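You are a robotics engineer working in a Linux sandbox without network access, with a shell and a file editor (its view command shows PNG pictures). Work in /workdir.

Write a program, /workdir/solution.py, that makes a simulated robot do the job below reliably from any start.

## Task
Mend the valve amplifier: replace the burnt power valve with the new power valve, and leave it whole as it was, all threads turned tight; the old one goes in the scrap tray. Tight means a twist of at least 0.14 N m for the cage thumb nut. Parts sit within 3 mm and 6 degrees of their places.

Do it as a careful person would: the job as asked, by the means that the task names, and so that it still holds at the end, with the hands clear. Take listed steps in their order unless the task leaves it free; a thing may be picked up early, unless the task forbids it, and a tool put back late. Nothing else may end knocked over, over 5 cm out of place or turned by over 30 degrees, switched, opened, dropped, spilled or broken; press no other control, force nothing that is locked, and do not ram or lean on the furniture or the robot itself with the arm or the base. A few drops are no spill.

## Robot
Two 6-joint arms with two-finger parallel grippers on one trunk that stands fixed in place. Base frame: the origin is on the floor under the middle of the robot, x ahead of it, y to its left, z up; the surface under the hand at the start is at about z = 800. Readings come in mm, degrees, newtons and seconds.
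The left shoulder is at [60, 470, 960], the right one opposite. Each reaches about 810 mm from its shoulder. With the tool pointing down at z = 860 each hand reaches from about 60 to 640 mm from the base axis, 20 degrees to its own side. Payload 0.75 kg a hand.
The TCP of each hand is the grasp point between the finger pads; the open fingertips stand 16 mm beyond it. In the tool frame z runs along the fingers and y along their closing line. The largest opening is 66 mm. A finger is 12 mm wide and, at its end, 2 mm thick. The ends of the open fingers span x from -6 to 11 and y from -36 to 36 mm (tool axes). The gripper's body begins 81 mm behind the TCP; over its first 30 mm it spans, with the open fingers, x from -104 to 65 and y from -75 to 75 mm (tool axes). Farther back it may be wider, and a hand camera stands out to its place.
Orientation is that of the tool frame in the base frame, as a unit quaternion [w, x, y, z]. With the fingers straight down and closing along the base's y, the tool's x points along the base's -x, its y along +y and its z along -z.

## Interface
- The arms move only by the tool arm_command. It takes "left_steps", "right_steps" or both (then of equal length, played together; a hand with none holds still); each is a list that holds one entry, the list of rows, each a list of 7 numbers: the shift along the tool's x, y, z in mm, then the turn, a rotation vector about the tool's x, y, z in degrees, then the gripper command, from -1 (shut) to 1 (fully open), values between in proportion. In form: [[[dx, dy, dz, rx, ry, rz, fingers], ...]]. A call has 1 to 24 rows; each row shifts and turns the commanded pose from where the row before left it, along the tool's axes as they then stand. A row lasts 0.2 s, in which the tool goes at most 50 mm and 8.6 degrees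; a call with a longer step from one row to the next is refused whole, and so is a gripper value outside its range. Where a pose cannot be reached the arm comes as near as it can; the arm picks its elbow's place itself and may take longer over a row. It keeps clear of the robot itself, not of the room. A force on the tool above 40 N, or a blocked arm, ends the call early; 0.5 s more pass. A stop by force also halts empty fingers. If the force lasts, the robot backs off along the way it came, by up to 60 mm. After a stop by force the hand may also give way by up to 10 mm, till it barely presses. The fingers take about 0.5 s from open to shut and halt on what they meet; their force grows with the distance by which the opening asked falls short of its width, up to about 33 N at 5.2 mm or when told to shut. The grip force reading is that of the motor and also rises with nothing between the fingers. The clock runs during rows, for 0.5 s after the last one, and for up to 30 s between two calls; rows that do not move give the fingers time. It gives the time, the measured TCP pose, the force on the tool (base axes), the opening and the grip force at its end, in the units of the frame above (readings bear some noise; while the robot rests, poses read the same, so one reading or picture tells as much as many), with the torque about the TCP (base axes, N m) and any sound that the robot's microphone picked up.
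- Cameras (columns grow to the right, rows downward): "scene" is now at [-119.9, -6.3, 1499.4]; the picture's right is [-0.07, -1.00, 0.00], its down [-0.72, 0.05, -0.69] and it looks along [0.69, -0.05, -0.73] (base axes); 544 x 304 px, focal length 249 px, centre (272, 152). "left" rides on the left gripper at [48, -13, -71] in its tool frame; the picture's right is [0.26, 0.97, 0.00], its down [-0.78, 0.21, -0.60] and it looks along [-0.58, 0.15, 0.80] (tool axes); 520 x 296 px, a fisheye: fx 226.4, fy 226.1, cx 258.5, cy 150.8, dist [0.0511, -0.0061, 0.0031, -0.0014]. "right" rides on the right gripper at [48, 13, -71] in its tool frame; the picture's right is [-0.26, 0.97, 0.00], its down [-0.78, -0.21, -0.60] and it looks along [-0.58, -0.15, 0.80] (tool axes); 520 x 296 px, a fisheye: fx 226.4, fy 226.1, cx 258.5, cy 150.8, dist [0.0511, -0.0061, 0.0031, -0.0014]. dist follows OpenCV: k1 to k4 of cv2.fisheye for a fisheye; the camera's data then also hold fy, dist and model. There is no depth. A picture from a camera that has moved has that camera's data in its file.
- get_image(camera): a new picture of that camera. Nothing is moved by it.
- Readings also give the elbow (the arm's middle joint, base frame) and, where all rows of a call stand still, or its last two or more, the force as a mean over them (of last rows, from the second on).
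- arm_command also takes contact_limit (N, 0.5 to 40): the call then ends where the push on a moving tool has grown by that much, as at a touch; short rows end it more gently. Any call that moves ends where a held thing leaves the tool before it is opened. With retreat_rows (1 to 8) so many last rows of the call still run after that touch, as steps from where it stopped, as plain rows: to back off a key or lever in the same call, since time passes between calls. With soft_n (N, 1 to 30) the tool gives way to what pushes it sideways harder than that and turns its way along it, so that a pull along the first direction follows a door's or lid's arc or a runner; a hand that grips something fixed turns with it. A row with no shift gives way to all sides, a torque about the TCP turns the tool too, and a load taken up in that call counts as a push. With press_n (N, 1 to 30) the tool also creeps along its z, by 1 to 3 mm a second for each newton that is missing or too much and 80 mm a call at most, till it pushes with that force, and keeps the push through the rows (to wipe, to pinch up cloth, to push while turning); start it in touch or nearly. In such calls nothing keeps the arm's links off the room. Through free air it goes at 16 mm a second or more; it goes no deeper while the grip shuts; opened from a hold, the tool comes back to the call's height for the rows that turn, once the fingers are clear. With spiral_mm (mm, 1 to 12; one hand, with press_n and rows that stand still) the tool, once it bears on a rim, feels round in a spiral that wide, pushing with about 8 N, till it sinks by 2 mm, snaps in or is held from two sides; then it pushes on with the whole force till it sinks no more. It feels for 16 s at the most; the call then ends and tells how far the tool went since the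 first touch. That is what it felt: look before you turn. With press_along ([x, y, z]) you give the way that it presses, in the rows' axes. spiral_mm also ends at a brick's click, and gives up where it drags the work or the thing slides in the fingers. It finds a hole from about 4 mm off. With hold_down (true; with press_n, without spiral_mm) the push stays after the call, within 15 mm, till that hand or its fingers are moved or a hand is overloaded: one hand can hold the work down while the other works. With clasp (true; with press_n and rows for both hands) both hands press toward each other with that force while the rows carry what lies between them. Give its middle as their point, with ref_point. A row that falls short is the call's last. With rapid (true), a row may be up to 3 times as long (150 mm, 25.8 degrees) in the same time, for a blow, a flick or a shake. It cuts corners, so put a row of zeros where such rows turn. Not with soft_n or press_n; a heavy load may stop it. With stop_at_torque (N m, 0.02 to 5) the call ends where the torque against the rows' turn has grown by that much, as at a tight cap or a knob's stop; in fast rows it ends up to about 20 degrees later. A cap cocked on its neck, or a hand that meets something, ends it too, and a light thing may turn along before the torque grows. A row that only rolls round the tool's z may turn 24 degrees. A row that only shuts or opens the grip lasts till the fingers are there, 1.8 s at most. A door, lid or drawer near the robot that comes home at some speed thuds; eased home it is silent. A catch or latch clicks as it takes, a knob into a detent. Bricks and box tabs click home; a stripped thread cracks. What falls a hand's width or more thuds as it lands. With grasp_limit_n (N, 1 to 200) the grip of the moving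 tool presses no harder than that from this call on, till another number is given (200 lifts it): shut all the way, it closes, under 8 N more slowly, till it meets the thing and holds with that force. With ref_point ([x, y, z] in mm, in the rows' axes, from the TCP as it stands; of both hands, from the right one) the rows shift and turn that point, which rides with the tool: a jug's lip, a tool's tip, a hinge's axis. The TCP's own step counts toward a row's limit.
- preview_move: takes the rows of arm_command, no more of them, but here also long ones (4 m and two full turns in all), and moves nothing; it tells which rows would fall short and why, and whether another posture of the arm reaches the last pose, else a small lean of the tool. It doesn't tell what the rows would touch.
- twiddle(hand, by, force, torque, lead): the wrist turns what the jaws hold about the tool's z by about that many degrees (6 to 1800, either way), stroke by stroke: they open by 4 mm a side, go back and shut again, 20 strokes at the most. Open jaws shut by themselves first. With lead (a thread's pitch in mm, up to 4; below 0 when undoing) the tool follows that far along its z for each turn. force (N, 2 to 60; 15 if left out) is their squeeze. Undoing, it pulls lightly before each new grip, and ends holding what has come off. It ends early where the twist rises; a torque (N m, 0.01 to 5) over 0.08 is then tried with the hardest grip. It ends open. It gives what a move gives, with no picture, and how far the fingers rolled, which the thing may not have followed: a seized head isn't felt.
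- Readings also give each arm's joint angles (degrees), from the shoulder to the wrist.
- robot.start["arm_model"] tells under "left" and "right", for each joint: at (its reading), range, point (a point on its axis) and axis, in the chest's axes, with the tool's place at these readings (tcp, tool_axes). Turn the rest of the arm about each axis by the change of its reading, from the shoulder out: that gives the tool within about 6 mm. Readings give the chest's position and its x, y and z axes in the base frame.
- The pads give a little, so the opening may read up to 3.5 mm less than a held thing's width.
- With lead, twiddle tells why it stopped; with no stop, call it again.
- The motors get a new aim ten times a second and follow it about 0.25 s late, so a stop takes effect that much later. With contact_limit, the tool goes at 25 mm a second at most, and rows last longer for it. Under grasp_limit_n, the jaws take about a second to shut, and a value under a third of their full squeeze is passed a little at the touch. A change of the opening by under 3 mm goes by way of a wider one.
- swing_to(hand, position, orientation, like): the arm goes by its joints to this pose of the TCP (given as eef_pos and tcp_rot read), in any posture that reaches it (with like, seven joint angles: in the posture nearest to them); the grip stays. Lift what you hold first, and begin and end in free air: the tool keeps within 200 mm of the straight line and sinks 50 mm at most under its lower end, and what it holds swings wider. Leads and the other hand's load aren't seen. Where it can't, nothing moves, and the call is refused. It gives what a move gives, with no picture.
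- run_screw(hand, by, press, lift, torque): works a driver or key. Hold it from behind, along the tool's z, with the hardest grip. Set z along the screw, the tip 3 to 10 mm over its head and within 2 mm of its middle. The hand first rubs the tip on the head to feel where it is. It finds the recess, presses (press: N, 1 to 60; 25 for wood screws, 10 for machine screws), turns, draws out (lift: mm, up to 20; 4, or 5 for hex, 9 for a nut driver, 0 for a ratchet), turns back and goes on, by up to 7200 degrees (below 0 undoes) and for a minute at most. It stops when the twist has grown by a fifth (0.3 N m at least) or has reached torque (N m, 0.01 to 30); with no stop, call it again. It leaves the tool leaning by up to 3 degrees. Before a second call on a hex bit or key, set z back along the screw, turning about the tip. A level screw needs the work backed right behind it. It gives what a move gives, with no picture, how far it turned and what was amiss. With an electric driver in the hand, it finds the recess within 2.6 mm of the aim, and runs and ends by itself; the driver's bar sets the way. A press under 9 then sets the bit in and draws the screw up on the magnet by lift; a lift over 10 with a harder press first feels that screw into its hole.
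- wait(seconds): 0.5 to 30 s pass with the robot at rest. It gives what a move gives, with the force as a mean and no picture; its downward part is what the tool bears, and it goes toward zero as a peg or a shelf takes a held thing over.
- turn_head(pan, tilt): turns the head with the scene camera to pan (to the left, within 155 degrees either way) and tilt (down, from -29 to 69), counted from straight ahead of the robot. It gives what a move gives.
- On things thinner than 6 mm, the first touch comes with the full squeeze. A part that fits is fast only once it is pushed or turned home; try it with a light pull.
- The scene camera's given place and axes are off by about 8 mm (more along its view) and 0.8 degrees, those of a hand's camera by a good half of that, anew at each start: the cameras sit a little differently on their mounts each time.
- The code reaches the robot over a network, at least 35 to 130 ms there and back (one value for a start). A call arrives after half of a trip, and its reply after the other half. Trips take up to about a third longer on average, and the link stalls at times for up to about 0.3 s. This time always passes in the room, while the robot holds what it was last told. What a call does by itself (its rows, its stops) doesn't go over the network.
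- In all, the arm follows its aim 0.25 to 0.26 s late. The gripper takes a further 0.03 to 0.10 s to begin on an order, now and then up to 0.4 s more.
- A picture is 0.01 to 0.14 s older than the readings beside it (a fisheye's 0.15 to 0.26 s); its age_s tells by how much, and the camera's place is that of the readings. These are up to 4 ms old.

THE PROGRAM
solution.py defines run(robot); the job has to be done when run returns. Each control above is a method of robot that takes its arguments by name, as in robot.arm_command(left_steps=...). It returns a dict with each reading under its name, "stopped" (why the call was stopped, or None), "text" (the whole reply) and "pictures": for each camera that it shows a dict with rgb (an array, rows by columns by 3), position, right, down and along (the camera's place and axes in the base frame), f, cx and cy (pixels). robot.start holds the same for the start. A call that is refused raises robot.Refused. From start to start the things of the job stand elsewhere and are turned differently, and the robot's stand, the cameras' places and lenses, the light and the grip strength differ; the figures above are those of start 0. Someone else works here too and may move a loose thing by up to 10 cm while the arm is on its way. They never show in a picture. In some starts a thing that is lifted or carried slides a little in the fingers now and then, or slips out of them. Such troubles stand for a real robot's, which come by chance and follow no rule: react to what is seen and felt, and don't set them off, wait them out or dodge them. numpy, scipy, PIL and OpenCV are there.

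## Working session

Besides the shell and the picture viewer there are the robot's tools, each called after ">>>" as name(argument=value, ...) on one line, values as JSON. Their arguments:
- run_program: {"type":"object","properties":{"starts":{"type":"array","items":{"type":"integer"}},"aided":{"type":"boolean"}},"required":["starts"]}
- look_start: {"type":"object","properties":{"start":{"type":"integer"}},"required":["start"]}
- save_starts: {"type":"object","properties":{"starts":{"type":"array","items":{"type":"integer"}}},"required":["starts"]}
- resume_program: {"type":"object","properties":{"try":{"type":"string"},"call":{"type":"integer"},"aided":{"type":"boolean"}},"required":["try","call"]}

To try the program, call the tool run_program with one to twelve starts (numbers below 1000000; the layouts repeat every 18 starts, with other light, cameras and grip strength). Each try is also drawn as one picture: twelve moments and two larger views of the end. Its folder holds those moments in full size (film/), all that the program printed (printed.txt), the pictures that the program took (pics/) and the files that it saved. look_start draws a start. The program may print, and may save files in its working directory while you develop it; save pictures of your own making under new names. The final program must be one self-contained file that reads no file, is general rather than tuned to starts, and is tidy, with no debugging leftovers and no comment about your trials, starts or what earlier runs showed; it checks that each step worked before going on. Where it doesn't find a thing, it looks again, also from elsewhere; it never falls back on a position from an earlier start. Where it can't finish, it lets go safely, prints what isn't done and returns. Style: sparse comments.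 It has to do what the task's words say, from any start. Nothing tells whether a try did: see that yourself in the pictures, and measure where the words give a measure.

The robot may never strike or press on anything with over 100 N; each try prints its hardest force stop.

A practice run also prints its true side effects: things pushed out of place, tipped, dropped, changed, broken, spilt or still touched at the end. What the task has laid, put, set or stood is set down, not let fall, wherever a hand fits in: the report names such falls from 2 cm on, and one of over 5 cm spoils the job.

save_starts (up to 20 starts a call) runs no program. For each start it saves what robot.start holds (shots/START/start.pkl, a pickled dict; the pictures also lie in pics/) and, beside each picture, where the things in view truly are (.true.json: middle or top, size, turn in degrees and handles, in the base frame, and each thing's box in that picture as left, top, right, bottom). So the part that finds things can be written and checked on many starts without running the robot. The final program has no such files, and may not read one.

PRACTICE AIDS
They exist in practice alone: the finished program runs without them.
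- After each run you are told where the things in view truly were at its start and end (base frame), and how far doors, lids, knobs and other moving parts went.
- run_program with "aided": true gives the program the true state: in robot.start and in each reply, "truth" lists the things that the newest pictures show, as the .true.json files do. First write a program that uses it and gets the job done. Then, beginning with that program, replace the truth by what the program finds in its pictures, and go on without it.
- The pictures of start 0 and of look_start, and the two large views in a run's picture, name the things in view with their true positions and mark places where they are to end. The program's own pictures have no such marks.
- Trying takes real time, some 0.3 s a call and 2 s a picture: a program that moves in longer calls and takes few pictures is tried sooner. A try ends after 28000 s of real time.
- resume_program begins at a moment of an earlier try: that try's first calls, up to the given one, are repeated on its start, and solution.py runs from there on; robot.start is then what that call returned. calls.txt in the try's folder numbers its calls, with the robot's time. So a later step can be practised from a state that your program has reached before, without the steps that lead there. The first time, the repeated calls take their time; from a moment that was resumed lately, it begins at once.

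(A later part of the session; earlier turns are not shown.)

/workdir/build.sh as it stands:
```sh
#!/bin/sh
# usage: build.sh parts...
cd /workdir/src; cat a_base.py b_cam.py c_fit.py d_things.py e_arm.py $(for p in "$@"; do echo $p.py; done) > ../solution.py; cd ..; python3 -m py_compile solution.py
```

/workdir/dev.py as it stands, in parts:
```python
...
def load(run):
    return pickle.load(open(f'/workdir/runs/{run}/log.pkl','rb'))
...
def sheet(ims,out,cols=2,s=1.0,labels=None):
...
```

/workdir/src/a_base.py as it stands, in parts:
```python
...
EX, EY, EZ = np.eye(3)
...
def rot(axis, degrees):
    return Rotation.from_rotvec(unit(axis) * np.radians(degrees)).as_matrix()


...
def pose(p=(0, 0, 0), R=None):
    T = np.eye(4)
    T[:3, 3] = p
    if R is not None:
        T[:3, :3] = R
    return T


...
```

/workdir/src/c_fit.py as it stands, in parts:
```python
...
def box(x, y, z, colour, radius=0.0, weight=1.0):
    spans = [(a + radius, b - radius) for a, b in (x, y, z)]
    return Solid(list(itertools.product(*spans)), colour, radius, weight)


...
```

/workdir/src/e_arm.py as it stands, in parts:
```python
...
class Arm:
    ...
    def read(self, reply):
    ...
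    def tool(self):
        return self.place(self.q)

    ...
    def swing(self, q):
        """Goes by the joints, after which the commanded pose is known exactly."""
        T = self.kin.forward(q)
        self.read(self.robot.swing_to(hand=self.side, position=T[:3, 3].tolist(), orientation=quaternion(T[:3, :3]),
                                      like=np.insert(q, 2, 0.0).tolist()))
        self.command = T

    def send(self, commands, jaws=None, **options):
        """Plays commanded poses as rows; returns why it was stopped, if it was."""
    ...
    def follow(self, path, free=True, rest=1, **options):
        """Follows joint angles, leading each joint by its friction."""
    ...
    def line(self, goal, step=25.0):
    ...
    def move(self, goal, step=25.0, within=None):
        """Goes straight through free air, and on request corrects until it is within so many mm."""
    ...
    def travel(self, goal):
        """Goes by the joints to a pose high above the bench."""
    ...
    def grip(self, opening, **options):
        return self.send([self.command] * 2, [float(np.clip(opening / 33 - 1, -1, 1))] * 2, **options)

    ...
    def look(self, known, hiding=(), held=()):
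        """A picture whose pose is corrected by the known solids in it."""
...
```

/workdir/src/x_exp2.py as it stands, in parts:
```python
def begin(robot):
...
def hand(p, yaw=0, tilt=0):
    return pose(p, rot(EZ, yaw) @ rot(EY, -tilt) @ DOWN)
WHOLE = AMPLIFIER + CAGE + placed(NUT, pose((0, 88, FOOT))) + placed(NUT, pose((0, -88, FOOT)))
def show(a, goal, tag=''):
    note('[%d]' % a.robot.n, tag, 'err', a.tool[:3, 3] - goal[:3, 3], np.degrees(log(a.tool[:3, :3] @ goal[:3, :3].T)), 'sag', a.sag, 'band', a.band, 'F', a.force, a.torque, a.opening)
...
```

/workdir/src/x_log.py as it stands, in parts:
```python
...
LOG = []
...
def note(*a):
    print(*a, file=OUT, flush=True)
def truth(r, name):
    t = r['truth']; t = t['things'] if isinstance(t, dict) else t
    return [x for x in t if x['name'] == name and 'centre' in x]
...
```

```bash
cd /workdir && cat runs/006_start0/notes.txt
```

```text
import pickle,numpy 
right fingers True [-4.85  3.9   4.16] [-0.47 -0.4   0.26] 0.8786127167630058 152
left fingers True [ 1.32  2.33 -0.51] [ 0.04  0.2  -0.14] 0.8245614035087719 141
[5] travel err [ 0.3 -0.6 -8.2] [1.03 0.8  0.23] sag [0.01 0.83 0.27 0.   0.09 0.15] band [0.13 0.79 0.4  0.17 0.23 0.2 ] F [-2.2  3.  -1.6] [ 0.07  0.03 -0.04] 66.1
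  [6] look left True (268, np.float64(0.91), array([-2.83, -3.38,  2.23]))
[-0.05  0.22  0.21  0.62  0.82 -0.99] [5.28 1.42 0.46] [ 1.3   2.33 -0.52]
[7] travel err [ 0.78  0.27 -5.15] [ 0.62  0.38 -0.19] sag [-0.    1.22  0.34 -0.1   0.06  0.03] band [0.12 0.92 0.38 0.13 0.22 0.16] F [ 3.3 -2.2  1.2] [0.01 0.04 0.  ] 66.1
  [8] look left True (254, np.float64(0.89), array([1.83, 0.2 , 0.54]))
[-0.03  0.12  0.4   0.61  0.77 -1.54] [4.96 0.88 0.14] [ 1.3   2.31 -0.49]
[9] travel err [-1.7  -0.18  1.84] [-0.24 -0.19 -0.08] sag [ 0.1   0.95  0.48 -0.08 -0.01  0.08] band [0.09 1.01 0.43 0.13 0.24 0.14] F [-3.   2.7 -1.2] [-0.09 -0.03  0.01] 66.1
  [10] look left True (147, np.float64(0.95), array([-0.16, -0.11, -0.25]))
[-0.03  0.11  0.36  0.42  0.86 -1.46] [4.69 0.34 0.08] [ 1.41  2.44 -0.42]
[11] travel err [-0.05  0.14 -1.64] [0.2  0.12 0.29] sag [ 0.11  1.06  0.53 -0.11 -0.02  0.27] band [0.09 0.97 0.41 0.14 0.24 0.21] F [-1.6  1.   0.2] [0.02 0.05 0.  ] 66.1
  [12] look left True (279, np.float64(0.95), array([-0.2 , -0.12, -0.09]))
[-0.06  0.07  0.38  0.42  0.89 -1.62] [ 5.04  0.13 -0.04] [ 1.41  2.45 -0.43]
[13] move err [-0.42  0.3   1.3 ] [-0.1   0.06 -0.14] sag [ 0.08  0.95  0.52 -0.04  0.08  0.14] band [0.08 0.94 0.42 0.11 0.27 0.16] F [ 3.1 -3.4  0. ] [0.06 0.06 0.02] 66.1
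[14]   fix err [ 0.07  0.32 -0.21] [-0.02 -0.18 -0.14] sag [ 0.09  0.88  0.56 -0.11 -0.05  0.08] band [0.07 0.96 0.41 0.09 0.22 0.18] F [-2.2  2.1  0.5] [-0.04  0.01  0.03] 66.1
[15]   fix err [ 0.58 -0.29  0.69] [ 0.07 -0.1   0.34] sag [ 0.09  0.92  0.43 -0.18  0.03  0.32] band [0.07 0.95 0.36 0.12 0.2  0.1 ] F [-2.7  2.7 -0.9] [-0.06 -0.09 -0.02] 66.1
[16]   fix err [ 0.17 -0.09  0.3 ] [-0.02 -0.02 -0.14] sag [ 0.09  0.92  0.39 -0.18  0.04  0.23] band [0.07 0.95 0.37 0.12 0.2  0.07] F [ 1.4 -2.9 -0.5] [ 0.03 -0.02  0.03] 66.1
[17]   fix err [-0.33  0.51 -0.99] [ 0.06  0.06 -0.14] sag [ 0.09  0.92  0.51 -0.18  0.01  0.13] band [0.07 0.95 0.33 0.12 0.19 0.1 ] F [ 1.6 -1.2  0.6] [ 0.06  0.1  -0.02] 66.1
[18] move err [ 0.63 -0.53  1.14] [-0.26 -0.11 -0.11] sag [ 0.08  0.87  0.44 -0.18 -0.03  0.01] band [0.08 0.97 0.35 0.12 0.18 0.14] F [0.5 0.4 0.9] [ 0.07  0.1  -0.02] 66.1
[19]   fix err [-1.48  1.59 -2.57] [0.55 0.54 0.22] sag [ 0.07  1.03  0.54 -0.2   0.18  0.14] band [0.08 0.91 0.32 0.11 0.11 0.1 ] F [-0.1  0.8  0.6] [-0.03 -0.02 -0.02] 66.1
[20]   fix err [ 0.53 -0.62 -0.24] [-0.1   0.05 -0.11] sag [ 0.07  1.11  0.45 -0.17  0.17  0.03] band [0.08 0.94 0.29 0.1  0.11 0.06] F [-0.2 -0.5 -0.9] [0.07 0.06 0.02] 66.1
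[21]   fix err [ 1.13 -0.92  0.63] [-0.17 -0.19 -0.11] sag [ 0.07  1.15  0.32 -0.17  0.15 -0.04] band [0.08 0.95 0.34 0.1  0.11 0.09] F [ 2.7 -2.2  0.3] [ 0.03  0.05 -0.01] 66.1
[22]   fix err [-0.38  0.88 -0.44] [-0.09  0.05  0.06] sag [ 0.05  1.07  0.49 -0.16  0.05 -0.09] band [0.09 0.93 0.28 0.09 0.15 0.1 ] F [ 3.7 -3.  -0.3] [ 0.05  0.05 -0.01] 66.1
[23] move err [0.47 0.39 0.1 ] [-0.1   0.06  0.02] sag [-0.04  1.06  0.49 -0.09  0.04 -0.19] band [0.12 0.93 0.28 0.12 0.15 0.14] F [-0.1 -1.1 -1.9] [-0.09 -0.04 -0.04] 66.1
[24]   fix err [ 0.07 -0.09  0.3 ] [-0.02 -0.02  0.02] sag [-0.03  1.06  0.49 -0.09  0.05 -0.18] band [0.12 0.93 0.28 0.12 0.15 0.13] F [-0.6 -0.7 -0.7] [-0.02 -0.06 -0.01] 66.1
[25]   fix err [ 0.07 -0.1   0.29] [-0.18 -0.02  0.02] sag [-0.04  1.05  0.51 -0.09  0.02 -0.19] band [0.11 0.93 0.27 0.12 0.14 0.13] F [ 1.3 -0.5  0.9] [ 0.08  0.08 -0.01] 66.1
[26]   fix err [-0.03 -0.19  0.2 ] [-0.02 -0.02  0.02] sag [-0.02  1.05  0.49 -0.09  0.02 -0.17] band [0.11 0.93 0.26 0.12 0.14 0.12] F [-2.2  2.  -1.2] [-0.04 -0.1  -0.04] 66.1
[27]   fix err [-0.13 -0.19  0.4 ] [-0.02 -0.02  0.02] sag [-0.02  1.05  0.48 -0.09  0.03 -0.15] band [0.11 0.93 0.27 0.12 0.14 0.13] F [ 0.7 -0.7  0.1] [0.05 0.02 0.01] 66.1
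[28] move err [-0.17  0.35 -0.14] [ 0.06 -0.09 -0.02] sag [-0.    1.    0.57 -0.09 -0.03 -0.13] band [0.12 0.91 0.3  0.12 0.16 0.13] F [ 0.5 -1.3 -2.2] [-0.04 -0.04  0.03] 66.1
[29]   fix err [0.02 0.63 0.27] [-0.03  0.15 -0.02] sag [-0.05  0.98  0.56 -0.01  0.05 -0.19] band [0.1  0.92 0.29 0.09 0.13 0.11] F [-2.8  2.9 -1.5] [-0.09 -0.04  0.01] 66.1
[30]   fix err [-0.07  0.53  0.47] [ 0.05  0.07 -0.02] sag [-0.08  0.97  0.55 -0.01  0.15 -0.23] band [0.11 0.92 0.29 0.1  0.16 0.13] F [-1.2  1.3 -0.9] [-0.02 -0.02  0.01] 66.1
[31]   fix err [0.13 0.23 0.46] [-0.03 -0.01 -0.02] sag [-0.1   0.95  0.54 -0.01  0.18 -0.27] band [0.12 0.93 0.3  0.1  0.17 0.14] F [-0.5  0.8  0.3] [ 0.04  0.08 -0.01] 66.1
[32]   fix err [0.13 0.14 0.36] [-0.03 -0.01 -0.02] sag [-0.12  0.94  0.53 -0.01  0.19 -0.3 ] band [0.12 0.93 0.3  0.1  0.18 0.15] F [0.8 0.  0.5] [ 0.08  0.07 -0.01] 66.1
[33] move err [ 0.18 -0.3   1.96] [-0.34 -0.35 -0.14] sag [-0.12  0.73  0.58 -0.01  0.06 -0.38] band [0.12 1.   0.29 0.1  0.13 0.18] F [ 0.2 -0.2  2.4] [0.06 0.05 0.01] 66.1
[34]   fix err [ 0.37 -0.39 -0.88] [0.14 0.14 0.34] sag [-0.11  0.9   0.46 -0.01  0.14 -0.17] band [0.12 0.95 0.25 0.1  0.11 0.11] F [-1.6  2.1 -1.1] [-0.07 -0.11 -0.04] 66.1
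[35]   fix err [ 0.17 -0.18 -0.  ] [ 0.06 -0.1   0.02] sag [-0.11  0.91  0.44 -0.02  0.12 -0.1 ] band [0.13 0.95 0.25 0.1  0.1  0.13] F [ 2.6 -2.1  0.9] [-0.01  0.03  0.01] 66.1
[36]   fix err [-0.03  0.22 -0.4 ] [ 0.06 -0.1   0.02] sag [-0.09  0.9   0.48 -0.09  0.1  -0.05] band [0.13 0.95 0.24 0.12 0.11 0.15] F [ 1.  -1.4  0. ] [0.03 0.04 0.  ] 66.1
[37]   fix err [-0.03  0.22 -0.3 ] [ 0.06 -0.1   0.02] sag [-0.07  0.89  0.55 -0.16  0.04  0.01] band [0.14 0.95 0.26 0.15 0.13 0.16] F [-0.7 -0.9  0.3] [ 0.06 -0.02  0.01] 66.1
[38] move err [ 1.74 -1.44  2.13] [-0.25 -0.11  0.05] sag [-0.1   0.96  0.2  -0.09  0.17 -0.03] band [0.13 0.93 0.38 0.12 0.17 0.15] F [ 0.3 -0.6  1.7] [0.11 0.06 0.01] 66.1
[39]   fix err [ 0.43  0.27 -0.03] [0.15 0.14 0.06] sag [-0.14  1.04  0.08 -0.1   0.32 -0.03] band [0.14 0.96 0.42 0.12 0.23 0.15] F [ 2.6 -1.2  0.3] [ 0.01  0.03 -0.03] 66.1
[40]   fix err [-0.57 -0.01 -0.23] [0.15 0.13 0.06] sag [-0.1   1.08  0.05 -0.1   0.43 -0.03] band [0.13 0.98 0.43 0.12 0.26 0.15] F [ 2.5 -2.6  1. ] [ 0.04  0.05 -0.02] 66.1
[41]   fix err [-0.27 -0.11 -0.63] [ 0.07  0.05 -0.11] sag [-0.07  1.13  0.06 -0.11  0.43 -0.06] band [0.14 0.99 0.42 0.12 0.26 0.14] F [ 2.3 -2.  -0.2] [0.02 0.08 0.01] 66.1
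[42]   fix err [ 0.12  0.27 -0.14] [-0.1   0.05 -0.11] sag [-0.12  1.11  0.08 -0.09  0.42 -0.19] band [0.12 0.99 0.43 0.12 0.26 0.18] F [ 1.2 -1.6 -0.2] [ 0.05  0.01 -0.01] 66.1
[43] move err [ 1.36 -1.   -1.2 ] [-0.1   0.06  0.02] sag [-0.17  1.32 -0.06 -0.02  0.34 -0.25] band [0.14 1.06 0.38 0.14 0.29 0.2 ] F [ 0.4 -0.7 -2. ] [-0.04 -0.06 -0.01] 66.1
[44]   fix err [-0.43  0.21  0.41] [ 0.06  0.06 -0.14] sag [-0.16  1.29 -0.07 -0.02  0.43 -0.32] band [0.14 1.05 0.38 0.14 0.26 0.23] F [ 2.4 -2.3 -1.2] [-0.07 -0.08  0.01] 66.1
[45]   fix err [ 0.37  0.41 -0.51] [-0.01 -0.18  0.34] sag [-0.16  1.26 -0.04 -0.02  0.27 -0.11] band [0.13 1.06 0.37 0.14 0.21 0.16] F [0.4 0.4 0.1] [0.02 0.08 0.01] 66.1
[46]   fix err [-0.83  0.11 -0.08] [ 0.06  0.22 -0.14] sag [-0.16  1.27 -0.04  0.05  0.38 -0.21] band [0.13 1.05 0.37 0.12 0.17 0.13] F [-2.2  1.7 -2.1] [-0.05 -0.08  0.05] 66.1
[47]   fix err [0.17 0.41 0.1 ] [ 0.06 -0.1   0.1 ] sag [-0.16  1.26 -0.04 -0.02  0.36 -0.13] band [0.13 1.05 0.37 0.09 0.16 0.1 ] F [1.  0.6 0.8] [0.03 0.05 0.  ] 66.1
[48] move err [-0.57  0.43  1.15] [-0.27 -0.1   0.14] sag [-0.16  1.06  0.1   0.06  0.27 -0.09] band [0.13 0.99 0.42 0.07 0.19 0.11] F [ 0.1 -0.1 -2.1] [-0.06 -0.05 -0.03] 66.1
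[49]   fix err [0.03 0.15 0.55] [ 0.06 -0.26 -0.02] sag [-0.11  0.98  0.14 -0.08  0.22 -0.02] band [0.12 1.01 0.43 0.05 0.21 0.13] F [-2.5  2.1 -1.7] [-0.06 -0.07  0.01] 66.1
[50]   fix err [ 0.33 -0.66  0.07] [ 0.05  0.07 -0.02] sag [-0.09  1.09 -0.02 -0.07  0.32 -0.01] band [0.12 0.97 0.38 0.05 0.17 0.14] F [-2.2  1.9 -0.7] [-0.05 -0.06 -0.01] 66.1
[51]   fix err [-0.28  0.15 -1.54] [-0.03 -0.01 -0.02] sag [-0.09  1.08  0.18 -0.07  0.12 -0.02] band [0.12 0.97 0.31 0.05 0.11 0.14] F [ 3.  -3.2  1. ] [ 0.08  0.06 -0.02] 66.1
[52]   fix err [-0.18  0.25 -1.24] [-0.03 -0.01 -0.02] sag [-0.09  1.07  0.35 -0.07 -0.05 -0.02] band [0.12 0.97 0.37 0.05 0.16 0.14] F [-1.6  2.1 -1.1] [-0.04 -0.07  0.04] 66.1
steps 1
[[ 0.    0.15  0.06  0.05  0.06  0.12  0.13  0.13  0.15  0.16  0.1   0.11  0.11  0.12  0.14  0.14  0.18  0.13  0.13  0.14  0.14  0.16  0.15  0.12  0.12  0.15]
 [ 0.   -0.07 -0.09 -0.08 -0.07 -0.02 -0.    0.03  0.01  0.11  0.19  0.18  0.18  0.17  0.43  0.59  0.61  1.07  1.07  1.08  1.09  1.13  1.12  1.24  1.3   1.61]
 [ 0.    0.08 -0.06 -0.12 -0.14 -0.21 -0.23 -0.25 -0.22 -0.09 -0.18 -0.16 -0.13 -0.08 -0.17 -0.18 -0.16 -0.29 -0.29 -0.31 -0.29 -0.22 -0.18 -0.19 -0.21 -0.12]
 [ 0.   -0.23 -0.12 -0.12 -0.12 -0.24 -0.24 -0.24 -0.23 -0.24 -0.12 -0.12 -0.12 -0.12 -0.13 -0.13 -0.25 -0.14 -0.14 -0.14 -0.14 -0.14 -0.14 -0.14 -0.14 -0.15]
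 [ 0.   -0.12  0.26  0.32  0.32  0.34  0.34  0.33  0.09 -0.02  0.1   0.1   0.06  0.02  0.09  0.16  0.13  0.25  0.25  0.25  0.24  0.23  0.21  0.21  0.29  0.22]
 [ 0.    0.19  0.07  0.06  0.07  0.15  0.16  0.16  0.19  0.2   0.12  0.13  0.13  0.14  0.16  0.16  0.23  0.16  0.16  0.17  0.17  0.03  0.02  0.15  0.15  0.18]]
steps 2
[[ 0.   -0.01  0.06 -0.01 -0.02 -0.01 -0.   -0.   -0.    0.   -0.07 -0.15 -0.13 -0.13]
 [ 0.   -0.01 -0.02  0.04  0.02  0.07  0.06  0.04  0.11  0.12  0.16  0.11  0.17  0.16]
 [ 0.    0.03  0.08  0.13  0.27  0.28  0.33  0.39  0.59  0.73  0.76  1.09  1.02  1.09]
 [ 0.   -0.   -0.12 -0.   -0.01 -0.01 -0.01 -0.01 -0.01 -0.02  0.22  0.33 -0.03 -0.03]
 [ 0.   -0.02 -0.07 -0.06 -0.06 -0.   -0.04 -0.09 -0.02 -0.06 -0.   -0.16 -0.05 -0.1 ]
 [ 0.   -0.01  0.08 -0.01 -0.18 -0.17 -0.16 -0.16 -0.16 -0.15 -0.11 -0.21 -0.28 -0.28]]
steps 4
[[ 0.    0.02  0.08  0.09  0.1   0.14  0.14  0.13  0.13  0.13  0.13  0.16  0.16  0.15]
 [ 0.   -0.04  0.02  0.03  0.03  0.1   0.15  0.09  0.09  0.09  0.09  0.1   0.15  0.16]
 [ 0.    0.12  0.03  0.02  0.05 -0.03 -0.08  0.07  0.07  0.09  0.09  0.08  0.01 -0.  ]
 [ 0.    0.   -0.   -0.   -0.   -0.   -0.01 -0.01 -0.01 -0.01 -0.01 -0.02 -0.02 -0.02]
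 [ 0.   -0.07  0.29  0.29  0.27  0.39  0.5   0.64  0.75  0.74  0.74  1.2   1.33  1.33]
 [ 0.    0.02  0.08  0.09  0.1   0.14  0.14  0.13  0.13  0.13  0.13  0.16  0.16  0.15]]
before swing [ 43.09   7.84  91.1   -0.44  80.01 -45.38] 109.8
after [ 43.03   7.87  91.14  -0.33  79.95 -45.3 ] 110.6 clock: 110.6
left_eef_pos: [353.4, 197.6, 1002.5]
left_tcp_rot: [0.009, 0.697, 0.717, 0.003]
left_wrist_force: [0.2, 0.6, 0.4]
left_torque: [0.01, 0.01, 0.0]
left_opening: 66.1
left_grip_force: 0.2
left_joint angles: [43.1, 7.9, 0.0, 91.1, -0.4, 80.0, -45.3]
left_elbow: [133.1, 401.1, 1249.0]
right_eef_pos: [230.0, -330.2, 1097.0]
right_tcp_rot: [-0.006, -0.001, 1.0, -0.004]
right_wrist_force: [0.6, -0.3, -0.5]
right_torque: [0.0, 0.01, -0.01]
right_opening: 66.1
right_grip_force: 0.0
right_joint angles: [39.3, -25.3, 0.0, 107.7, 0.1, 98.5, 39.2]
right_elbow: [2.2, -516.9, 1257.0]
chest position: [-0.1, -0.0, 960.2]
chest axes: [[1.0, 0.0, 0.0], [0.0, 1.0, 0.0], [0.0, 0.0, 1.0]]
head pan, tilt: [-4.1, 46.5]
32.0 111.8
[113]  err [-0.26 -0.15  0.21] [-0.03 -0.29 -0.19] sag [ 0.01  1.13  0.5  -0.1  -0.29  0.01] band [0.1  1.02 0.42 0.05 0.3  0.13] F [-1.5  2.4 -0.9] [-0.12 -0.07 -0.01] 32.0
  [114] look left True (212, np.float64(0.94), array([-0.18, -0.03, -0.01]))
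[117]  err [ 0.1  -0.   -0.33] [ 0.16 -0.15  0.07] sag [ 0.07  1.17  0.39 -0.13 -0.04  0.25] band [0.12 1.03 0.46 0.05 0.38 0.19] F [ 1.9 -1.  -1.2] [ 0.04  0.05 -0.02] 32.0
  [118] look left True (225, np.float64(0.92), array([-0.18,  0.23,  0.04]))
[119]  err [ 0.13 -0.03 -0.05] [-0.12 -0.25 -0.08] sag [ 0.09  1.1   0.51 -0.2  -0.24  0.25] band [0.13 1.05 0.42 0.07 0.31 0.19] F [ 0.  -0.1  1.2] [0.05 0.04 0.  ] 32.0
  [120] look left True (234, np.float64(0.92), array([-0.06, -0.08, -0.29]))
[121]  err [ 0.16 -0.14  0.3 ] [-0.14  0.23 -0.03] sag [ 0.06  1.12  0.43 -0.01 -0.15  0.18] band [0.12 1.05 0.44 0.05 0.34 0.16] F [0.5 0.  1.3] [0.07 0.01 0.01] 32.0
  [122] look left True (245, np.float64(0.92), array([-0.18, -0.22,  0.01]))
roll 6 [-0.02  0.26  0.12  0.1   0.    5.24] [-1.4  0.6  0.4] [ 0.02 -0.04 -0.05]
roll 9 [ 0.02  0.3   0.24  0.07 -0.05  8.87] [ 0.  -0.9  0.7] [-0.01  0.06 -0.01]
roll 12 [ 0.04  0.3   0.29  0.04 -0.09 11.84] [-0.6  0.6  0.9] [-0.02  0.02  0.01]
roll 15 [ 0.04  0.3   0.31  0.01 -0.11 14.72] [-0.4 -0.7  0.2] [ 0.06  0.05 -0.02]
roll 18 [ 0.03  0.36  0.23 -0.    0.03 17.84] [0.1 0.3 0. ] [ 0.06  0.05 -0.03]
roll 21 [ 0.    0.39  0.25 -0.03 -0.01 19.95] [-2.2  3.7  2.7] [-0.29 -0.11 -0.18]
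roll 24 [ 0.    0.42  0.25 -0.08  0.33 21.89] [-6.5  7.6  5.8] [-0.74 -0.32 -0.47]
roll 27 [ 0.02  0.29  0.43 -0.    0.61 23.77] [-9.7 10.1  8.3] [-1.08 -0.42 -0.75]
  [132] look left True (228, np.float64(0.96), array([ 0.29, -0.07,  0.09]))
roll -6 [ 0.05  0.4   0.28 -0.16  0.38 -5.75] [-1.8  2.6 -0.6] [-0.05 -0.11  0.02]
roll -9 [ 0.    0.4   0.28 -0.01  0.26 -8.63] [-1.3  1.7 -0.5] [-0.04 -0.02  0.04]
roll -12 [  0.     0.44   0.28   0.01   0.21 -11.72] [-2.7  2.2  0.1] [-0.01 -0.05  0.01]
roll -15 [  0.04   0.46   0.24  -0.1    0.21 -14.73] [-1.7  0.2 -0.5] [-0.03 -0.01  0.04]
roll -18 [ -0.02   0.49   0.23   0.05   0.21 -17.72] [-0.3  0.5  1.4] [ 0.01 -0.03 -0.02]
roll -21 [ -0.09   0.57   0.09  -0.07   0.36 -20.69] [-0.8  2.6 -0.1] [-0.1  -0.01  0.04]
roll -24 [ -0.34   0.47   0.21  -0.04   0.22 -23.09] [-0.5  4.1 -1. ] [-0.13  0.07  0.14]
roll -27 [ -0.52   0.58   0.03  -0.29   0.35 -26.19] [1.7 3.5 0.8] [-0.11  0.22  0.24]
roll -30 [ -0.71   0.58   0.06  -0.54   0.26 -28.52] [ 3.4  4.2 -1.1] [-0.23  0.25  0.3 ]
roll -33 [ -0.94   0.54   0.12  -0.58  -0.03 -31.24] [5.9 4.  2.3] [-0.23  0.36  0.35]
roll -36 [ -1.08   0.58   0.02  -0.52   0.38 -35.01] [3.1 4.9 0.8] [-0.23  0.21  0.22]
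roll -39 [ -1.21   0.59   0.1   -0.59   0.14 -37.15] [6.3 6.5 1.8] [-0.37  0.32  0.41]
roll -42 [ -1.35   0.53   0.22  -0.77  -0.13 -40.69] [4.4 7.  1. ] [-0.48  0.14  0.34]
roll -45 [ -1.46   0.6    0.12  -0.66   0.02 -43.52] [5.  8.  1.2] [-0.51  0.22  0.31]
roll -48 [ -1.46   0.54   0.22  -0.75  -0.08 -46.81] [5.1 8.8 1. ] [-0.57  0.2   0.31]
roll -51 [ -1.54   0.6    0.14  -0.65   0.06 -49.82] [5.3 7.2 2. ] [-0.51  0.18  0.28]
roll -54 [ -1.6    0.68   0.08  -0.62   0.28 -53.09] [ 3.7  8.  -0.2] [-0.4   0.13  0.18]
roll -57 [ -1.58   0.68   0.12  -0.72   0.17 -55.81] [5.2 6.7 1.9] [-0.4   0.33  0.2 ]
  [153] look left True (210, np.float64(0.83), array([ 0.02, -0.47,  0.14]))
calls 156 cpu 2.771718333 clock 157.6
```

```bash
cd /workdir && cat >> dev.py <<'EOF'
def calls(run): return [e for e in load(run)['log'] if e['kind']=='call']
def images(run,lo=0,hi=10**9,cam=None):
    return [(e['n'],e['kw']['camera'],e['r']['pictures'][e['kw']['camera']]) for e in calls(run) if e['name']=='get_image' and lo<=e['n']<=hi and cam in(None,e['kw']['camera'])]
def shots(run,ns,cols=3,s=1.0,box=None,gamma=0.8,out='a.png'):
    I={n:p['rgb'] for n,c,p in images(run)}
    ns=[n for n in ns if n in I]
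    f=lambda i:(255*(i/255.)**gamma).astype(np.uint8)
    sheet([f(I[n] if box is None else I[n][box[1]:box[3],box[0]:box[2]]) for n in ns],out,cols,s,ns)
EOF
python3 -c "
from dev import *
shots('006_start0',[114,118,120,122,132,133],2,1.5)"
```

```text
(no output)
```

View /workdir/tmp/a.png

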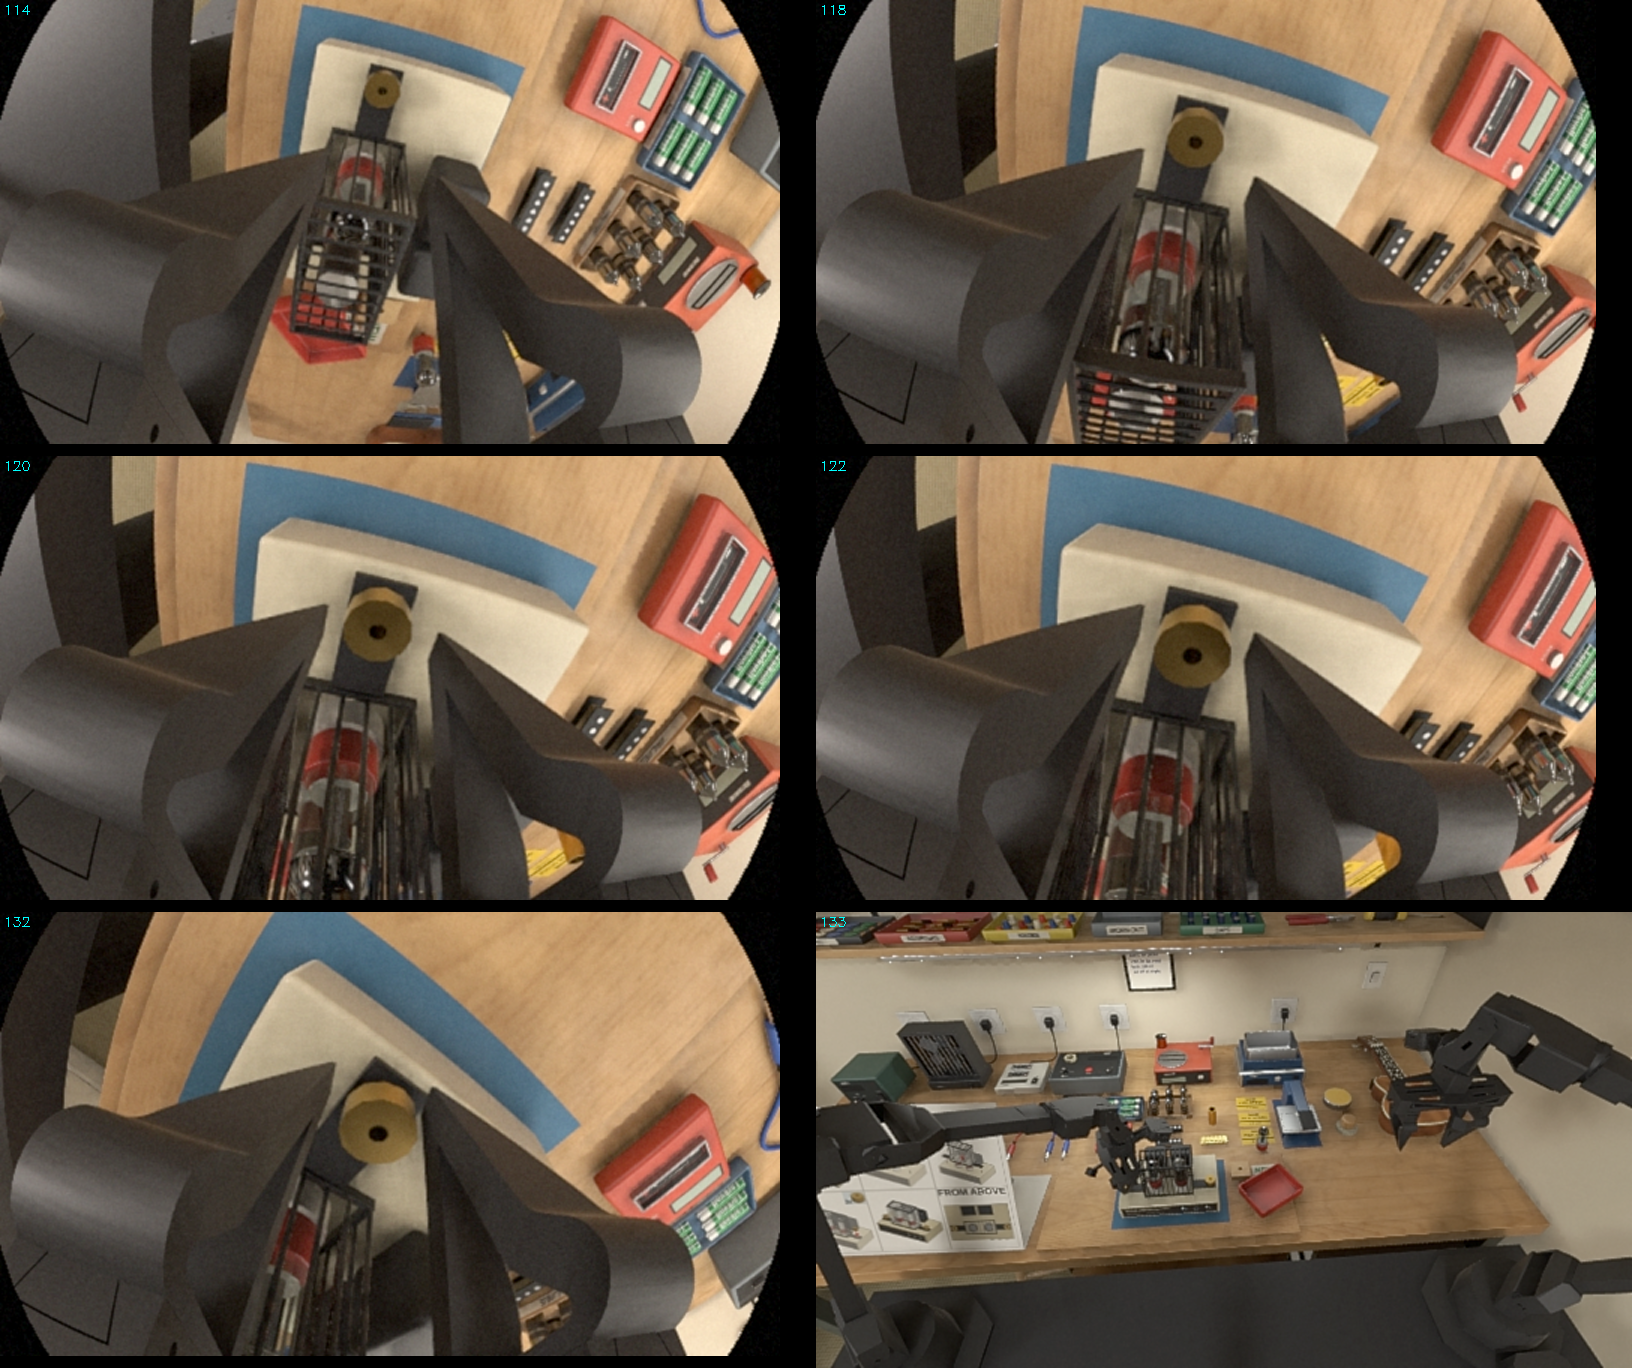

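```bash
cd /workdir && python3 - <<'EOF'
s=open('src/x_exp2.py').read()
open('src/x_common.py','w').write(s[:s.index('def run')])
EOF
cat > src/x_exp3.py <<'EOF'
def roll(T, d): return T @ pose(R=rot(EZ, d))
def run(robot):
    arms = begin(robot)
    a = arms['left']
    for G in (hand((-40, 60, 1050)), hand((0, 88, 1000), -90)):
        a.travel(G); a.look(WHOLE)
    C = a.command; q = a.q
    r = robot.twiddle(hand='left', by=-30, lead=-1); a.read(r); note(r['text'], a.q - q)
    a.swing(q)
    a.grip(30)
    G = hand((0, 88, 895), -90); a.move(G, within=0.6); a.look(WHOLE)
    G = hand((0, 88, 878), -90); a.move(G, step=5, within=0.6); show(a, G); a.look(WHOLE)
    C = a.command; op = 28 / 33 - 1
    a.send([roll(C, 15)] * 2, [op] * 2); a.send([roll(C, 15)] * 2, [-1, -1]); show(a, G, 'shut'); note(a.reply['left_grip_force'], a.reply['clock'])
    for d in range(12, -16, -3):
        a.send([roll(C, d)] * 2); note(d, a.q[5], a.force, a.torque, a.opening)
    a.look(WHOLE)
    for turn in range(8):
        for k in range(4):
            t0 = a.reply['clock']
            st = a.send([roll(C, -15), roll(C, 15), roll(C, 15), roll(C, -15)] * 3 + [roll(C, -15)], [op, op, -1, -1] * 3 + [-1])
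            note('strokes', st, a.reply['clock'] - t0, a.tool[:3, 3], a.force, a.torque, a.opening)
            if st: break
        a.send([roll(C, 0)] * 2); a.look(WHOLE[:-2]); note([t['centre'] + [t['yaw']] for t in truth(LOG[-2]['r'], 'cage thumb nut')])
        G = a.tool; a.follow(a.line(pose((0, 0, 3)) @ G), free=False); show(a, G, 'pull')
        if a.tool[2, 3] > G[2, 3] + 2 and abs(a.force[2]) < 4: break
        a.follow(a.line(G), free=False); a.send([roll(a.command, -15)]); a.grip(28); C = roll(a.command, 15)
        a.move(hand((0, 88, 878 + 0.8 * (turn + 1)), -90), within=0.6); C = a.command; a.look(WHOLE[:-2])
    a.move(hand((0, 88, 900), -90)); a.look(WHOLE[:-2]); a.move(hand((0, 88, 930), -90)); a.look(WHOLE[:-2])
EOF
./build.sh x_common x_exp3 x_log
```

```text
(no output)
```

>>> run_program(starts=[0], aided=true)

```text
start 0: the program ran to its end; ended at 351 s after 163 calls; force stops 0; side effects: none; picture: runs/007_start0/film.png
truly, at the start (base frame, mm): valve cage middle [355.0, 80.0, 900.0], turned -90.0 degrees; power valve middle [355.0, 107.0, 895.0], turned -90.0 degrees; power valve middle [490.0, -143.0, 839.0], turned 159.0 degrees; cage thumb nut middle [355.0, 168.0, 864.0], turned -90.0 degrees; cage thumb nut middle [355.0, -8.0, 864.0], turned -90.0 degrees; burnt power valve middle [355.0, 53.0, 895.0], turned -90.0 degrees; scrap tray top [352.0, -142.0, 813.0], turned 121.0 degrees; valve amplifier middle [375.0, 80.0, 854.0], turned -90.0 degrees; amplifier service board middle [360.0, 80.0, 812.0], turned -90.0 degrees; scrap tray middle [352.0, -142.0, 821.0], turned 121.0 degrees; pickup bobbin middle [525.0, 90.0, 807.0], turned -87.0 degrees; cell tester middle [550.0, 230.0, 814.0],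 turned -90.0 degrees; pickup bobbin middle [575.0, 90.0, 807.0], turned -88.0 degrees; guitar bridge middle [530.0, -25.0, 806.0], turned -90.0 degrees; jack plug middle [518.0, 350.0, 807.0], turned -90.0 degrees; pick punch lever middle [553.0, -250.0, 880.0], turned to -0.0 degrees (shut 0.0, open 10.0)
truly, at the end (base frame, mm): valve cage middle [355.0, 81.0, 900.0], turned -90.0 degrees; power valve middle [355.0, 108.0, 895.0], turned -90.0 degrees; power valve middle [490.0, -143.0, 839.0], turned 159.0 degrees; cage thumb nut middle [354.0, 169.0, 869.0], turned 9.0 degrees; cage thumb nut middle [355.0, -7.0, 864.0], turned -90.0 degrees; burnt power valve middle [355.0, 54.0, 895.0], turned -90.0 degrees; scrap tray top [352.0, -142.0, 813.0], turned 120.0 degrees; valve amplifier middle [375.0, 81.0, 854.0], turned -90.0 degrees; amplifier service board middle [360.0, 80.0, 812.0], turned -90.0 degrees; pickup bobbin middle [525.0, 90.0, 807.0], turned -87.0 degrees; cell tester middle [550.0, 230.0, 814.0], turned -90.0 degrees; cell tester test button middle [577.0, 202.0, 824.0], slid to -0.0 (shut 0.0, open 3.0); pickup bobbin middle [575.0, 90.0, 807.0], turned -88.0 degrees; jack plug middle [518.0, 350.0, 807.0], turned -90.0 degrees; guitar bridge middle [530.0, -25.0, 806.0], turned -90.0 degrees; jack plug middle [518.0, 390.0, 807.0], turned -90.0 degrees
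truly, parts that move: pick punch lever turns from 0 (shut) to 10 (open) degrees: -0 at the start, -0 to -0 on the way, -0 at the end; cell tester test button slides from 0 (shut) to 3 (open) mm: -0 at the start, -0 to -0 on the way, -0 at the end
```

```bash
cd /workdir; cut -c1-220 runs/007_start0/notes.txt | grep -v '^right_\|^chest\|^head'
```

```text
right fingers True [-4.86  3.92  4.15] [-0.45 -0.39  0.26] 0.8728323699421965 151
left fingers True [ 1.37  2.34 -0.43] [ 0.03  0.16 -0.12] 0.7426900584795322 127
  [6] look left True (266, np.float64(0.9), array([-2.68, -3.29,  2.06]))
  [8] look left True (282, np.float64(0.95), array([0.82, 0.18, 0.14]))
  [9] STOPPED the jaws are shut, and hold nothing
clock: 15.7
left_eef_pos: [352.9, 167.4, 998.2]
left_tcp_rot: [0.009, 0.698, 0.716, 0.006]
left_wrist_force: [1.3, -2.0, 0.0]
left_mean force: [1.43, -1.53, 0.08]
left_torque: [0.06, 0.04, 0.01]
left_opening: 0.0
left_grip_force: 19.1
left_joint angles: [46.3, 12.1, 0.0, 86.1, -0.8, 80.9, -42.2]
left_elbow: [143.9, 381.9, 1240.7]
fingers rolled: 0.0
strokes: 0
stopped: the jaws are shut, and hold nothing [-0.03 -0.19  0.2  -0.01 -0.23 -0.03]
  [19] look left True (234, np.float64(0.94), array([ 0.26, -0.09, -0.01]))
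[26]  err [ 0.97 -0.83  0.97] [-0.07 -0.04 -0.01] sag [-0.15  1.33  0.25  0.02  0.18 -0.19] band [0.1  1.03 0.29 0.1  0.09 0.21] F [-1.4 -0.3 -1.5] [-0.05 -0.05 -0.03] 30.1
  [27] look left True (241, np.float64(0.9), array([-0.2 ,  0.12,  0.25]))
[29] shut err [-0.25 -1.79  1.15] [  0.12  -0.15 -14.77] sag [-0.15  1.33  0.25  0.02  0.18 -0.19] band [0.1  1.03 0.29 0.1  0.09 0.21] F [-0.6  0.2  0.2] [ 0.09 -0.01  0.03] 20.3
32.7 36.7
12 -53.778294839826906 [-2.1  2.2 -0.6] [ 0.07  0.03 -0.07] 20.3
9 -50.96782107604517 [-1.6  0.7 -3.7] [ 0.07 -0.04 -0.04] 20.3
6 -47.47984976914216 [ 1.9 -1.4 -1.9] [ 0.12  0.01 -0.04] 20.3
3 -44.77537356937991 [ 1.5 -0.9  0.3] [0.15 0.14 0.01] 20.3
0 -41.81612850758985 [ 1.  -1.1 -1.8] [ 0.11  0.04 -0.07] 20.3
-3 -38.73939757183071 [ 1.9 -1.  -1.5] [ 0.13  0.05 -0.04] 20.3
-6 -35.7632406906758 [ 1.3 -0.3 -1.4] [ 0.08  0.11 -0.01] 20.3
-9 -33.09164825060859 [-0.1  2.  -5. ] [-0.02 -0.16 -0.06] 20.3
-12 -29.959477146494272 [ 1.6 -1.3 -2.7] [ 0.1   0.05 -0.02] 20.3
-15 -26.700200914325745 [ 2.2 -0.5  0.1] [ 0.11  0.17 -0.03] 20.3
  [40] look left True (220, np.float64(0.91), array([-0.09, -0.02, -0.07]))
strokes None 7.399999999999999 [  1.3   85.61 882.25] [-1.6  1.5  0.7] [-0.07 -0.02 -0.14] 20.5
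strokes None 6.799999999999997 [  2.    85.3  882.74] [ 1.7  0.3 -0.1] [-0.5   0.08 -0.27] 20.5
strokes None 6.799999999999997 [  2.5   85.2  883.22] [1.6 0.  0.7] [-0.16 -0.22 -0.25] 20.3
strokes None 6.800000000000011 [  2.61  85.88 884.82] [-0.1  1.2  0.1] [-0.16 -0.14 -0.13] 20.3
  [46] look left True (147, np.float64(0.68), array([-0.1 ,  0.04,  0.03]))
[[358.0, 168.0, 865.0, -134.0], [355.0, -8.0, 864.0, -91.0]]
[47] pull err [-0.3  -0.01  0.51] [-0.    0.16 -0.  ] sag [-0.15  1.33  0.25  0.02  0.18 -0.19] band [0.1  1.03 0.29 0.1  0.09 0.21] F [  1.3  -1.2 -14. ] [-0.08  0.06 -0.04] 19.8
  [58] look left True (153, np.float64(0.64), array([ 0.02,  0.11, -0.02]))
strokes None 6.700000000000003 [  0.82  88.03 878.78] [-0.6  1.1 -0.2] [ 0.07 -0.23 -0.03] 20.9
strokes None 6.3999999999999915 [  0.52  88.03 878.98] [ 1.2 -0.9  1.6] [ 0.13  0.01 -0.02] 20.7
strokes None 6.6000000000000085 [  0.42  87.53 878.97] [ 2.5 -2.9  0.4] [ 0.01  0.08 -0.01] 20.3
strokes None 6.799999999999997 [  0.32  87.63 879.27] [ 0.7 -0.3 -0.3] [-0.02  0.03 -0.03] 20.5
  [64] look left True (194, np.float64(0.89), array([-0.03, -0.  , -0.  ]))
[[355.0, 169.0, 865.0, 142.0], [355.0, -7.0, 864.0, -90.0]]
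[65] pull err [-0.2  -0.    0.32] [ 0.16  0.17 -0.25] sag [-0.06  1.31  0.32 -0.02  0.19 -0.06] band [0.13 1.06 0.25 0.1  0.14 0.28] F [  0.6  -1.5 -11.5] [-0.07 -0.1  -0.01] 20.5
  [73] look left True (202, np.float64(0.85), array([ 0.02,  0.02, -0.18]))
strokes None 6.6000000000000085 [  0.23  87.51 879.96] [ 0.4 -0.3  0.9] [ 0.1  -0.11 -0.04] 20.9
strokes None 6.799999999999983 [  0.24  87.81 880.06] [-0.1  0.4  1.3] [ 0.13 -0.07 -0.04] 20.5
strokes None 6.800000000000011 [  0.14  87.61 880.35] [0.4 0.6 1.1] [ 0.05 -0.04 -0.03] 20.5
strokes None 6.599999999999994 [  0.04  87.22 880.84] [ 0.3 -0.6  0.7] [ 0.05  0.02 -0.05] 20.9
  [79] look left True (193, np.float64(0.87), array([-0.14,  0.13, -0.15]))
[[355.0, 169.0, 866.0, 59.0], [355.0, -7.0, 864.0, -90.0]]
[80] pull err [-0.1 -0.1  0.2] [ 0. -0. -0.] sag [-0.06  1.22  0.37  0.04  0.2  -0.05] band [0.13 1.09 0.28 0.09 0.21 0.28] F [  1.7  -1.4 -14.8] [-0.06 -0.1   0.02] 20.9
  [91] look left True (202, np.float64(0.86), array([-0.06,  0.05, -0.18]))
strokes None 6.900000000000006 [ -1.06  89.09 880.19] [-1.2  0.2  0.1] [ 0.07 -0.18 -0.05] 20.3
strokes None 6.800000000000011 [ -0.96  88.5  881.08] [-0.5  0.1  0.1] [ 0.06 -0.16  0.  ] 20.9
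strokes None 6.799999999999983 [ -0.96  88.09 882.17] [ 0.1 -1.9 -0.2] [ 0.01 -0.19 -0.02] 20.3
strokes None 6.800000000000011 [ -1.05  88.4  882.57] [ 0.6 -0.3 -0.5] [-0.09 -0.19 -0.03] 20.9
  [97] look left True (142, np.float64(0.65), array([ 0.08, -0.04, -0.08]))
[[354.0, 169.0, 867.0, -3.0], [355.0, -7.0, 864.0, -89.0]]
[98] pull err [-0.3  0.1  0.3] [-0.    0.   -0.41] sag [-0.06  1.33  0.26 -0.06  0.17  0.21] band [0.13 1.05 0.25 0.11 0.07 0.23] F [ 1.3 -3.5 -9.2] [-0.05 -0.17  0.01] 20.9
  [105] look left True (129, np.float64(0.54), array([-0.04,  0.08, -0.09]))
strokes None 6.600000000000023 [ -0.26  87.06 882.96] [-1.3 -0.3  1. ] [ 0.12  0.17 -0.02] 20.5
strokes None 6.599999999999994 [  0.14  86.96 882.45] [0.9 0.  1.7] [ 0.12  0.18 -0.02] 20.3
strokes None 6.599999999999994 [  0.14  88.05 882.27] [-3.2  2.3  4.8] [ 0.06  0.22 -0.04] 20.5
strokes None 6.800000000000011 [  0.34  87.55 882.36] [0.7 0.7 1.5] [ 0.06  0.21 -0.02] 20.9
  [111] look left True (181, np.float64(0.82), array([ 0.19,  0.07, -0.06]))
[[355.0, 169.0, 867.0, -92.0], [355.0, -7.0, 864.0, -90.0]]
[112] pull err [-0.2  0.   0.4] [ 0. -0. -0.] sag [-0.04  1.26  0.35 -0.04 -0.09 -0.12] band [0.13 1.07 0.28 0.05 0.05 0.23] F [  0.6  -0.3 -14.3] [-0.08 -0.17  0.01] 20.9
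  [117] look left True (175, np.float64(0.73), array([ 0.03,  0.04, -0.1 ]))
strokes None 6.699999999999989 [ -0.31  88.31 883.3 ] [ 2.1 -2.5 -1.5] [ 0.01 -0.05 -0.02] 20.9
strokes None 7.0 [ -0.41  88.41 884.29] [ 3.5 -2.4 -0.2] [ 0.07  0.1  -0.04] 20.3
strokes None 6.599999999999994 [ -0.7   88.02 885.08] [ 2.6 -2.4 -2.1] [ 0.01  0.01 -0.05] 20.5
strokes None 6.800000000000011 [ -0.6   87.83 885.86] [ 3.3 -2.7 -0.3] [ 0.02 -0.05 -0.05] 20.7
  [123] look left True (113, np.float64(0.51), array([-0.2 , -0.03, -0.12]))
[[354.0, 169.0, 868.0, -176.0], [355.0, -7.0, 864.0, -90.0]]
[124] pull err [-0.2  0.   0.2] [-0.    0.   -0.32] sag [-0.04  1.27  0.34 -0.05  0.02  0.19] band [0.13 1.08 0.29 0.05 0.09 0.33] F [ 2.1 -2.2 -8.7] [-0.1  -0.13 -0.03] 20.5
  [130] look left True (128, np.float64(0.54), array([-0.17, -0.08, -0.14]))
strokes None 6.7999999999999545 [ -0.77  89.64 883.57] [-0.8  0.7  0.6] [ 0.04  0.08 -0.05] 20.3
strokes None 6.800000000000011 [ -0.97  89.74 883.96] [-0.5  0.3  0. ] [ 0.03 -0.04 -0.02] 20.3
strokes None 6.600000000000023 [ -1.27  89.84 884.77] [-1.3  1.1 -1. ] [-0.02 -0.08 -0.05] 20.3
strokes None 6.800000000000011 [ -1.07  89.73 885.96] [-1.8  0.   0.7] [-0.03 -0.16 -0.04] 20.3
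  [136] look left True (112, np.float64(0.51), array([-0.08, -0.04, -0.08]))
[[354.0, 169.0, 868.0, 79.0], [355.0, -7.0, 864.0, -89.0]]
[137] pull err [-0.2   0.    0.31] [ 0.07  0.08 -0.49] sag [-0.    1.29  0.32 -0.06 -0.05  0.19] band [0.14 1.07 0.28 0.05 0.09 0.33] F [  2.2  -2.3 -10.9] [-0.07 -0.16  0.01] 20.3
  [143] look left True (112, np.float64(0.48), array([ 0.02, -0.07, -0.16]))
strokes None 6.800000000000011 [ -0.83  89.26 883.29] [-1.5 -0.2 -0.6] [-0.07 -0.04 -0.03] 20.9
strokes None 7.0 [ -0.93  89.26 883.99] [ 0.8 -2.4  0.4] [-0.04 -0.01 -0.03] 20.3
strokes None 6.600000000000023 [ -0.53  89.46 884.68] [ 0.8 -0.8  0.2] [ 0.02 -0.05  0.  ] 20.5
strokes None 6.599999999999966 [ -0.63  89.26 885.68] [-0.2  0.8  0. ] [ 0.03  0.05 -0.03] 20.9
  [149] look left True (107, np.float64(0.49), array([ 0.05, -0.13, -0.11]))
[[354.0, 169.0, 869.0, -2.0], [355.0, -7.0, 864.0, -89.0]]
[150] pull err [-0.2   0.1   1.79] [-0.08 -0.08 -0.25] sag [ 0.02  1.33  0.13 -0.02  0.13  0.16] band [0.13 1.06 0.28 0.05 0.16 0.28] F [ 1.2 -1.1 -0.9] [-0.03 -0.06 -0.02] 20.9
  [159] look left True (123, np.float64(0.53), array([-0.05,  0.  , -0.18]))
  [161] look left True (125, np.float64(0.56), array([-0.18, -0.  , -0.35]))
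  [163] look left True (129, np.float64(0.57), array([-0.04,  0.06,  0.45]))
calls 163 cpu 4.38026744 clock None
```

```bash
cd /workdir && head -c 900 runs/007_start0/calls.txt; tail -n 16 runs/007_start0/calls.txt | cut -c1-150; python3 -c "
from dev import *
shots('007_start0',[40,46,149,159,161,163],3,2.5,(150,20,370,200))"
```

```text
1 1.7 s swing_to
2 1.8 s get_image
3 3.5 s swing_to
4 3.5 s get_image
5 6.3 s arm_command
6 6.4 s get_image
7 10.4 s arm_command
8 10.5 s get_image
9 15.7 s twiddle
10 16.5 s swing_to
11 17.7 s arm_command
12 19.7 s arm_command
13 20.7 s arm_command
14 21.7 s arm_command
15 22.7 s arm_command
16 23.7 s arm_command
17 24.7 s arm_command
18 25.7 s arm_command
19 25.7 s get_image
20 27.8 s arm_command
21 28.8 s arm_command
22 29.8 s arm_command
23 30.8 s arm_command
24 31.8 s arm_command
25 32.8 s arm_command
26 33.8 s arm_command
27 33.9 s get_image
28 35.5 s arm_command
29 36.7 s arm_command
30 37.7 s arm_command
31 38.6 s arm_command
32 39.6 s arm_command
33 40.6 s arm_command
34 41.6 s arm_command
35 42.6 s arm_command
36 43.6 s arm_command
37 44.6 s arm_command
38 45.6 s arm_command
39 46.6 s arm_command
40 46.7 s get_image
41 54.0 s arm_command
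42 60.8 s arm_command
43 67.6 s arm_comm148 336.8 s arm_command
149 336.9 s get_image
150 338.4 s arm_command
151 339.8 s arm_command
152 340.6 s arm_command
153 341.8 s arm_command
154 343.6 s arm_command
155 344.6 s arm_command
156 345.6 s arm_command
157 346.5 s arm_command
158 347.5 s arm_command
159 347.6 s get_image
160 349.1 s arm_command
161 349.2 s get_image
162 350.9 s arm_command
163 351.0 s get_image
```

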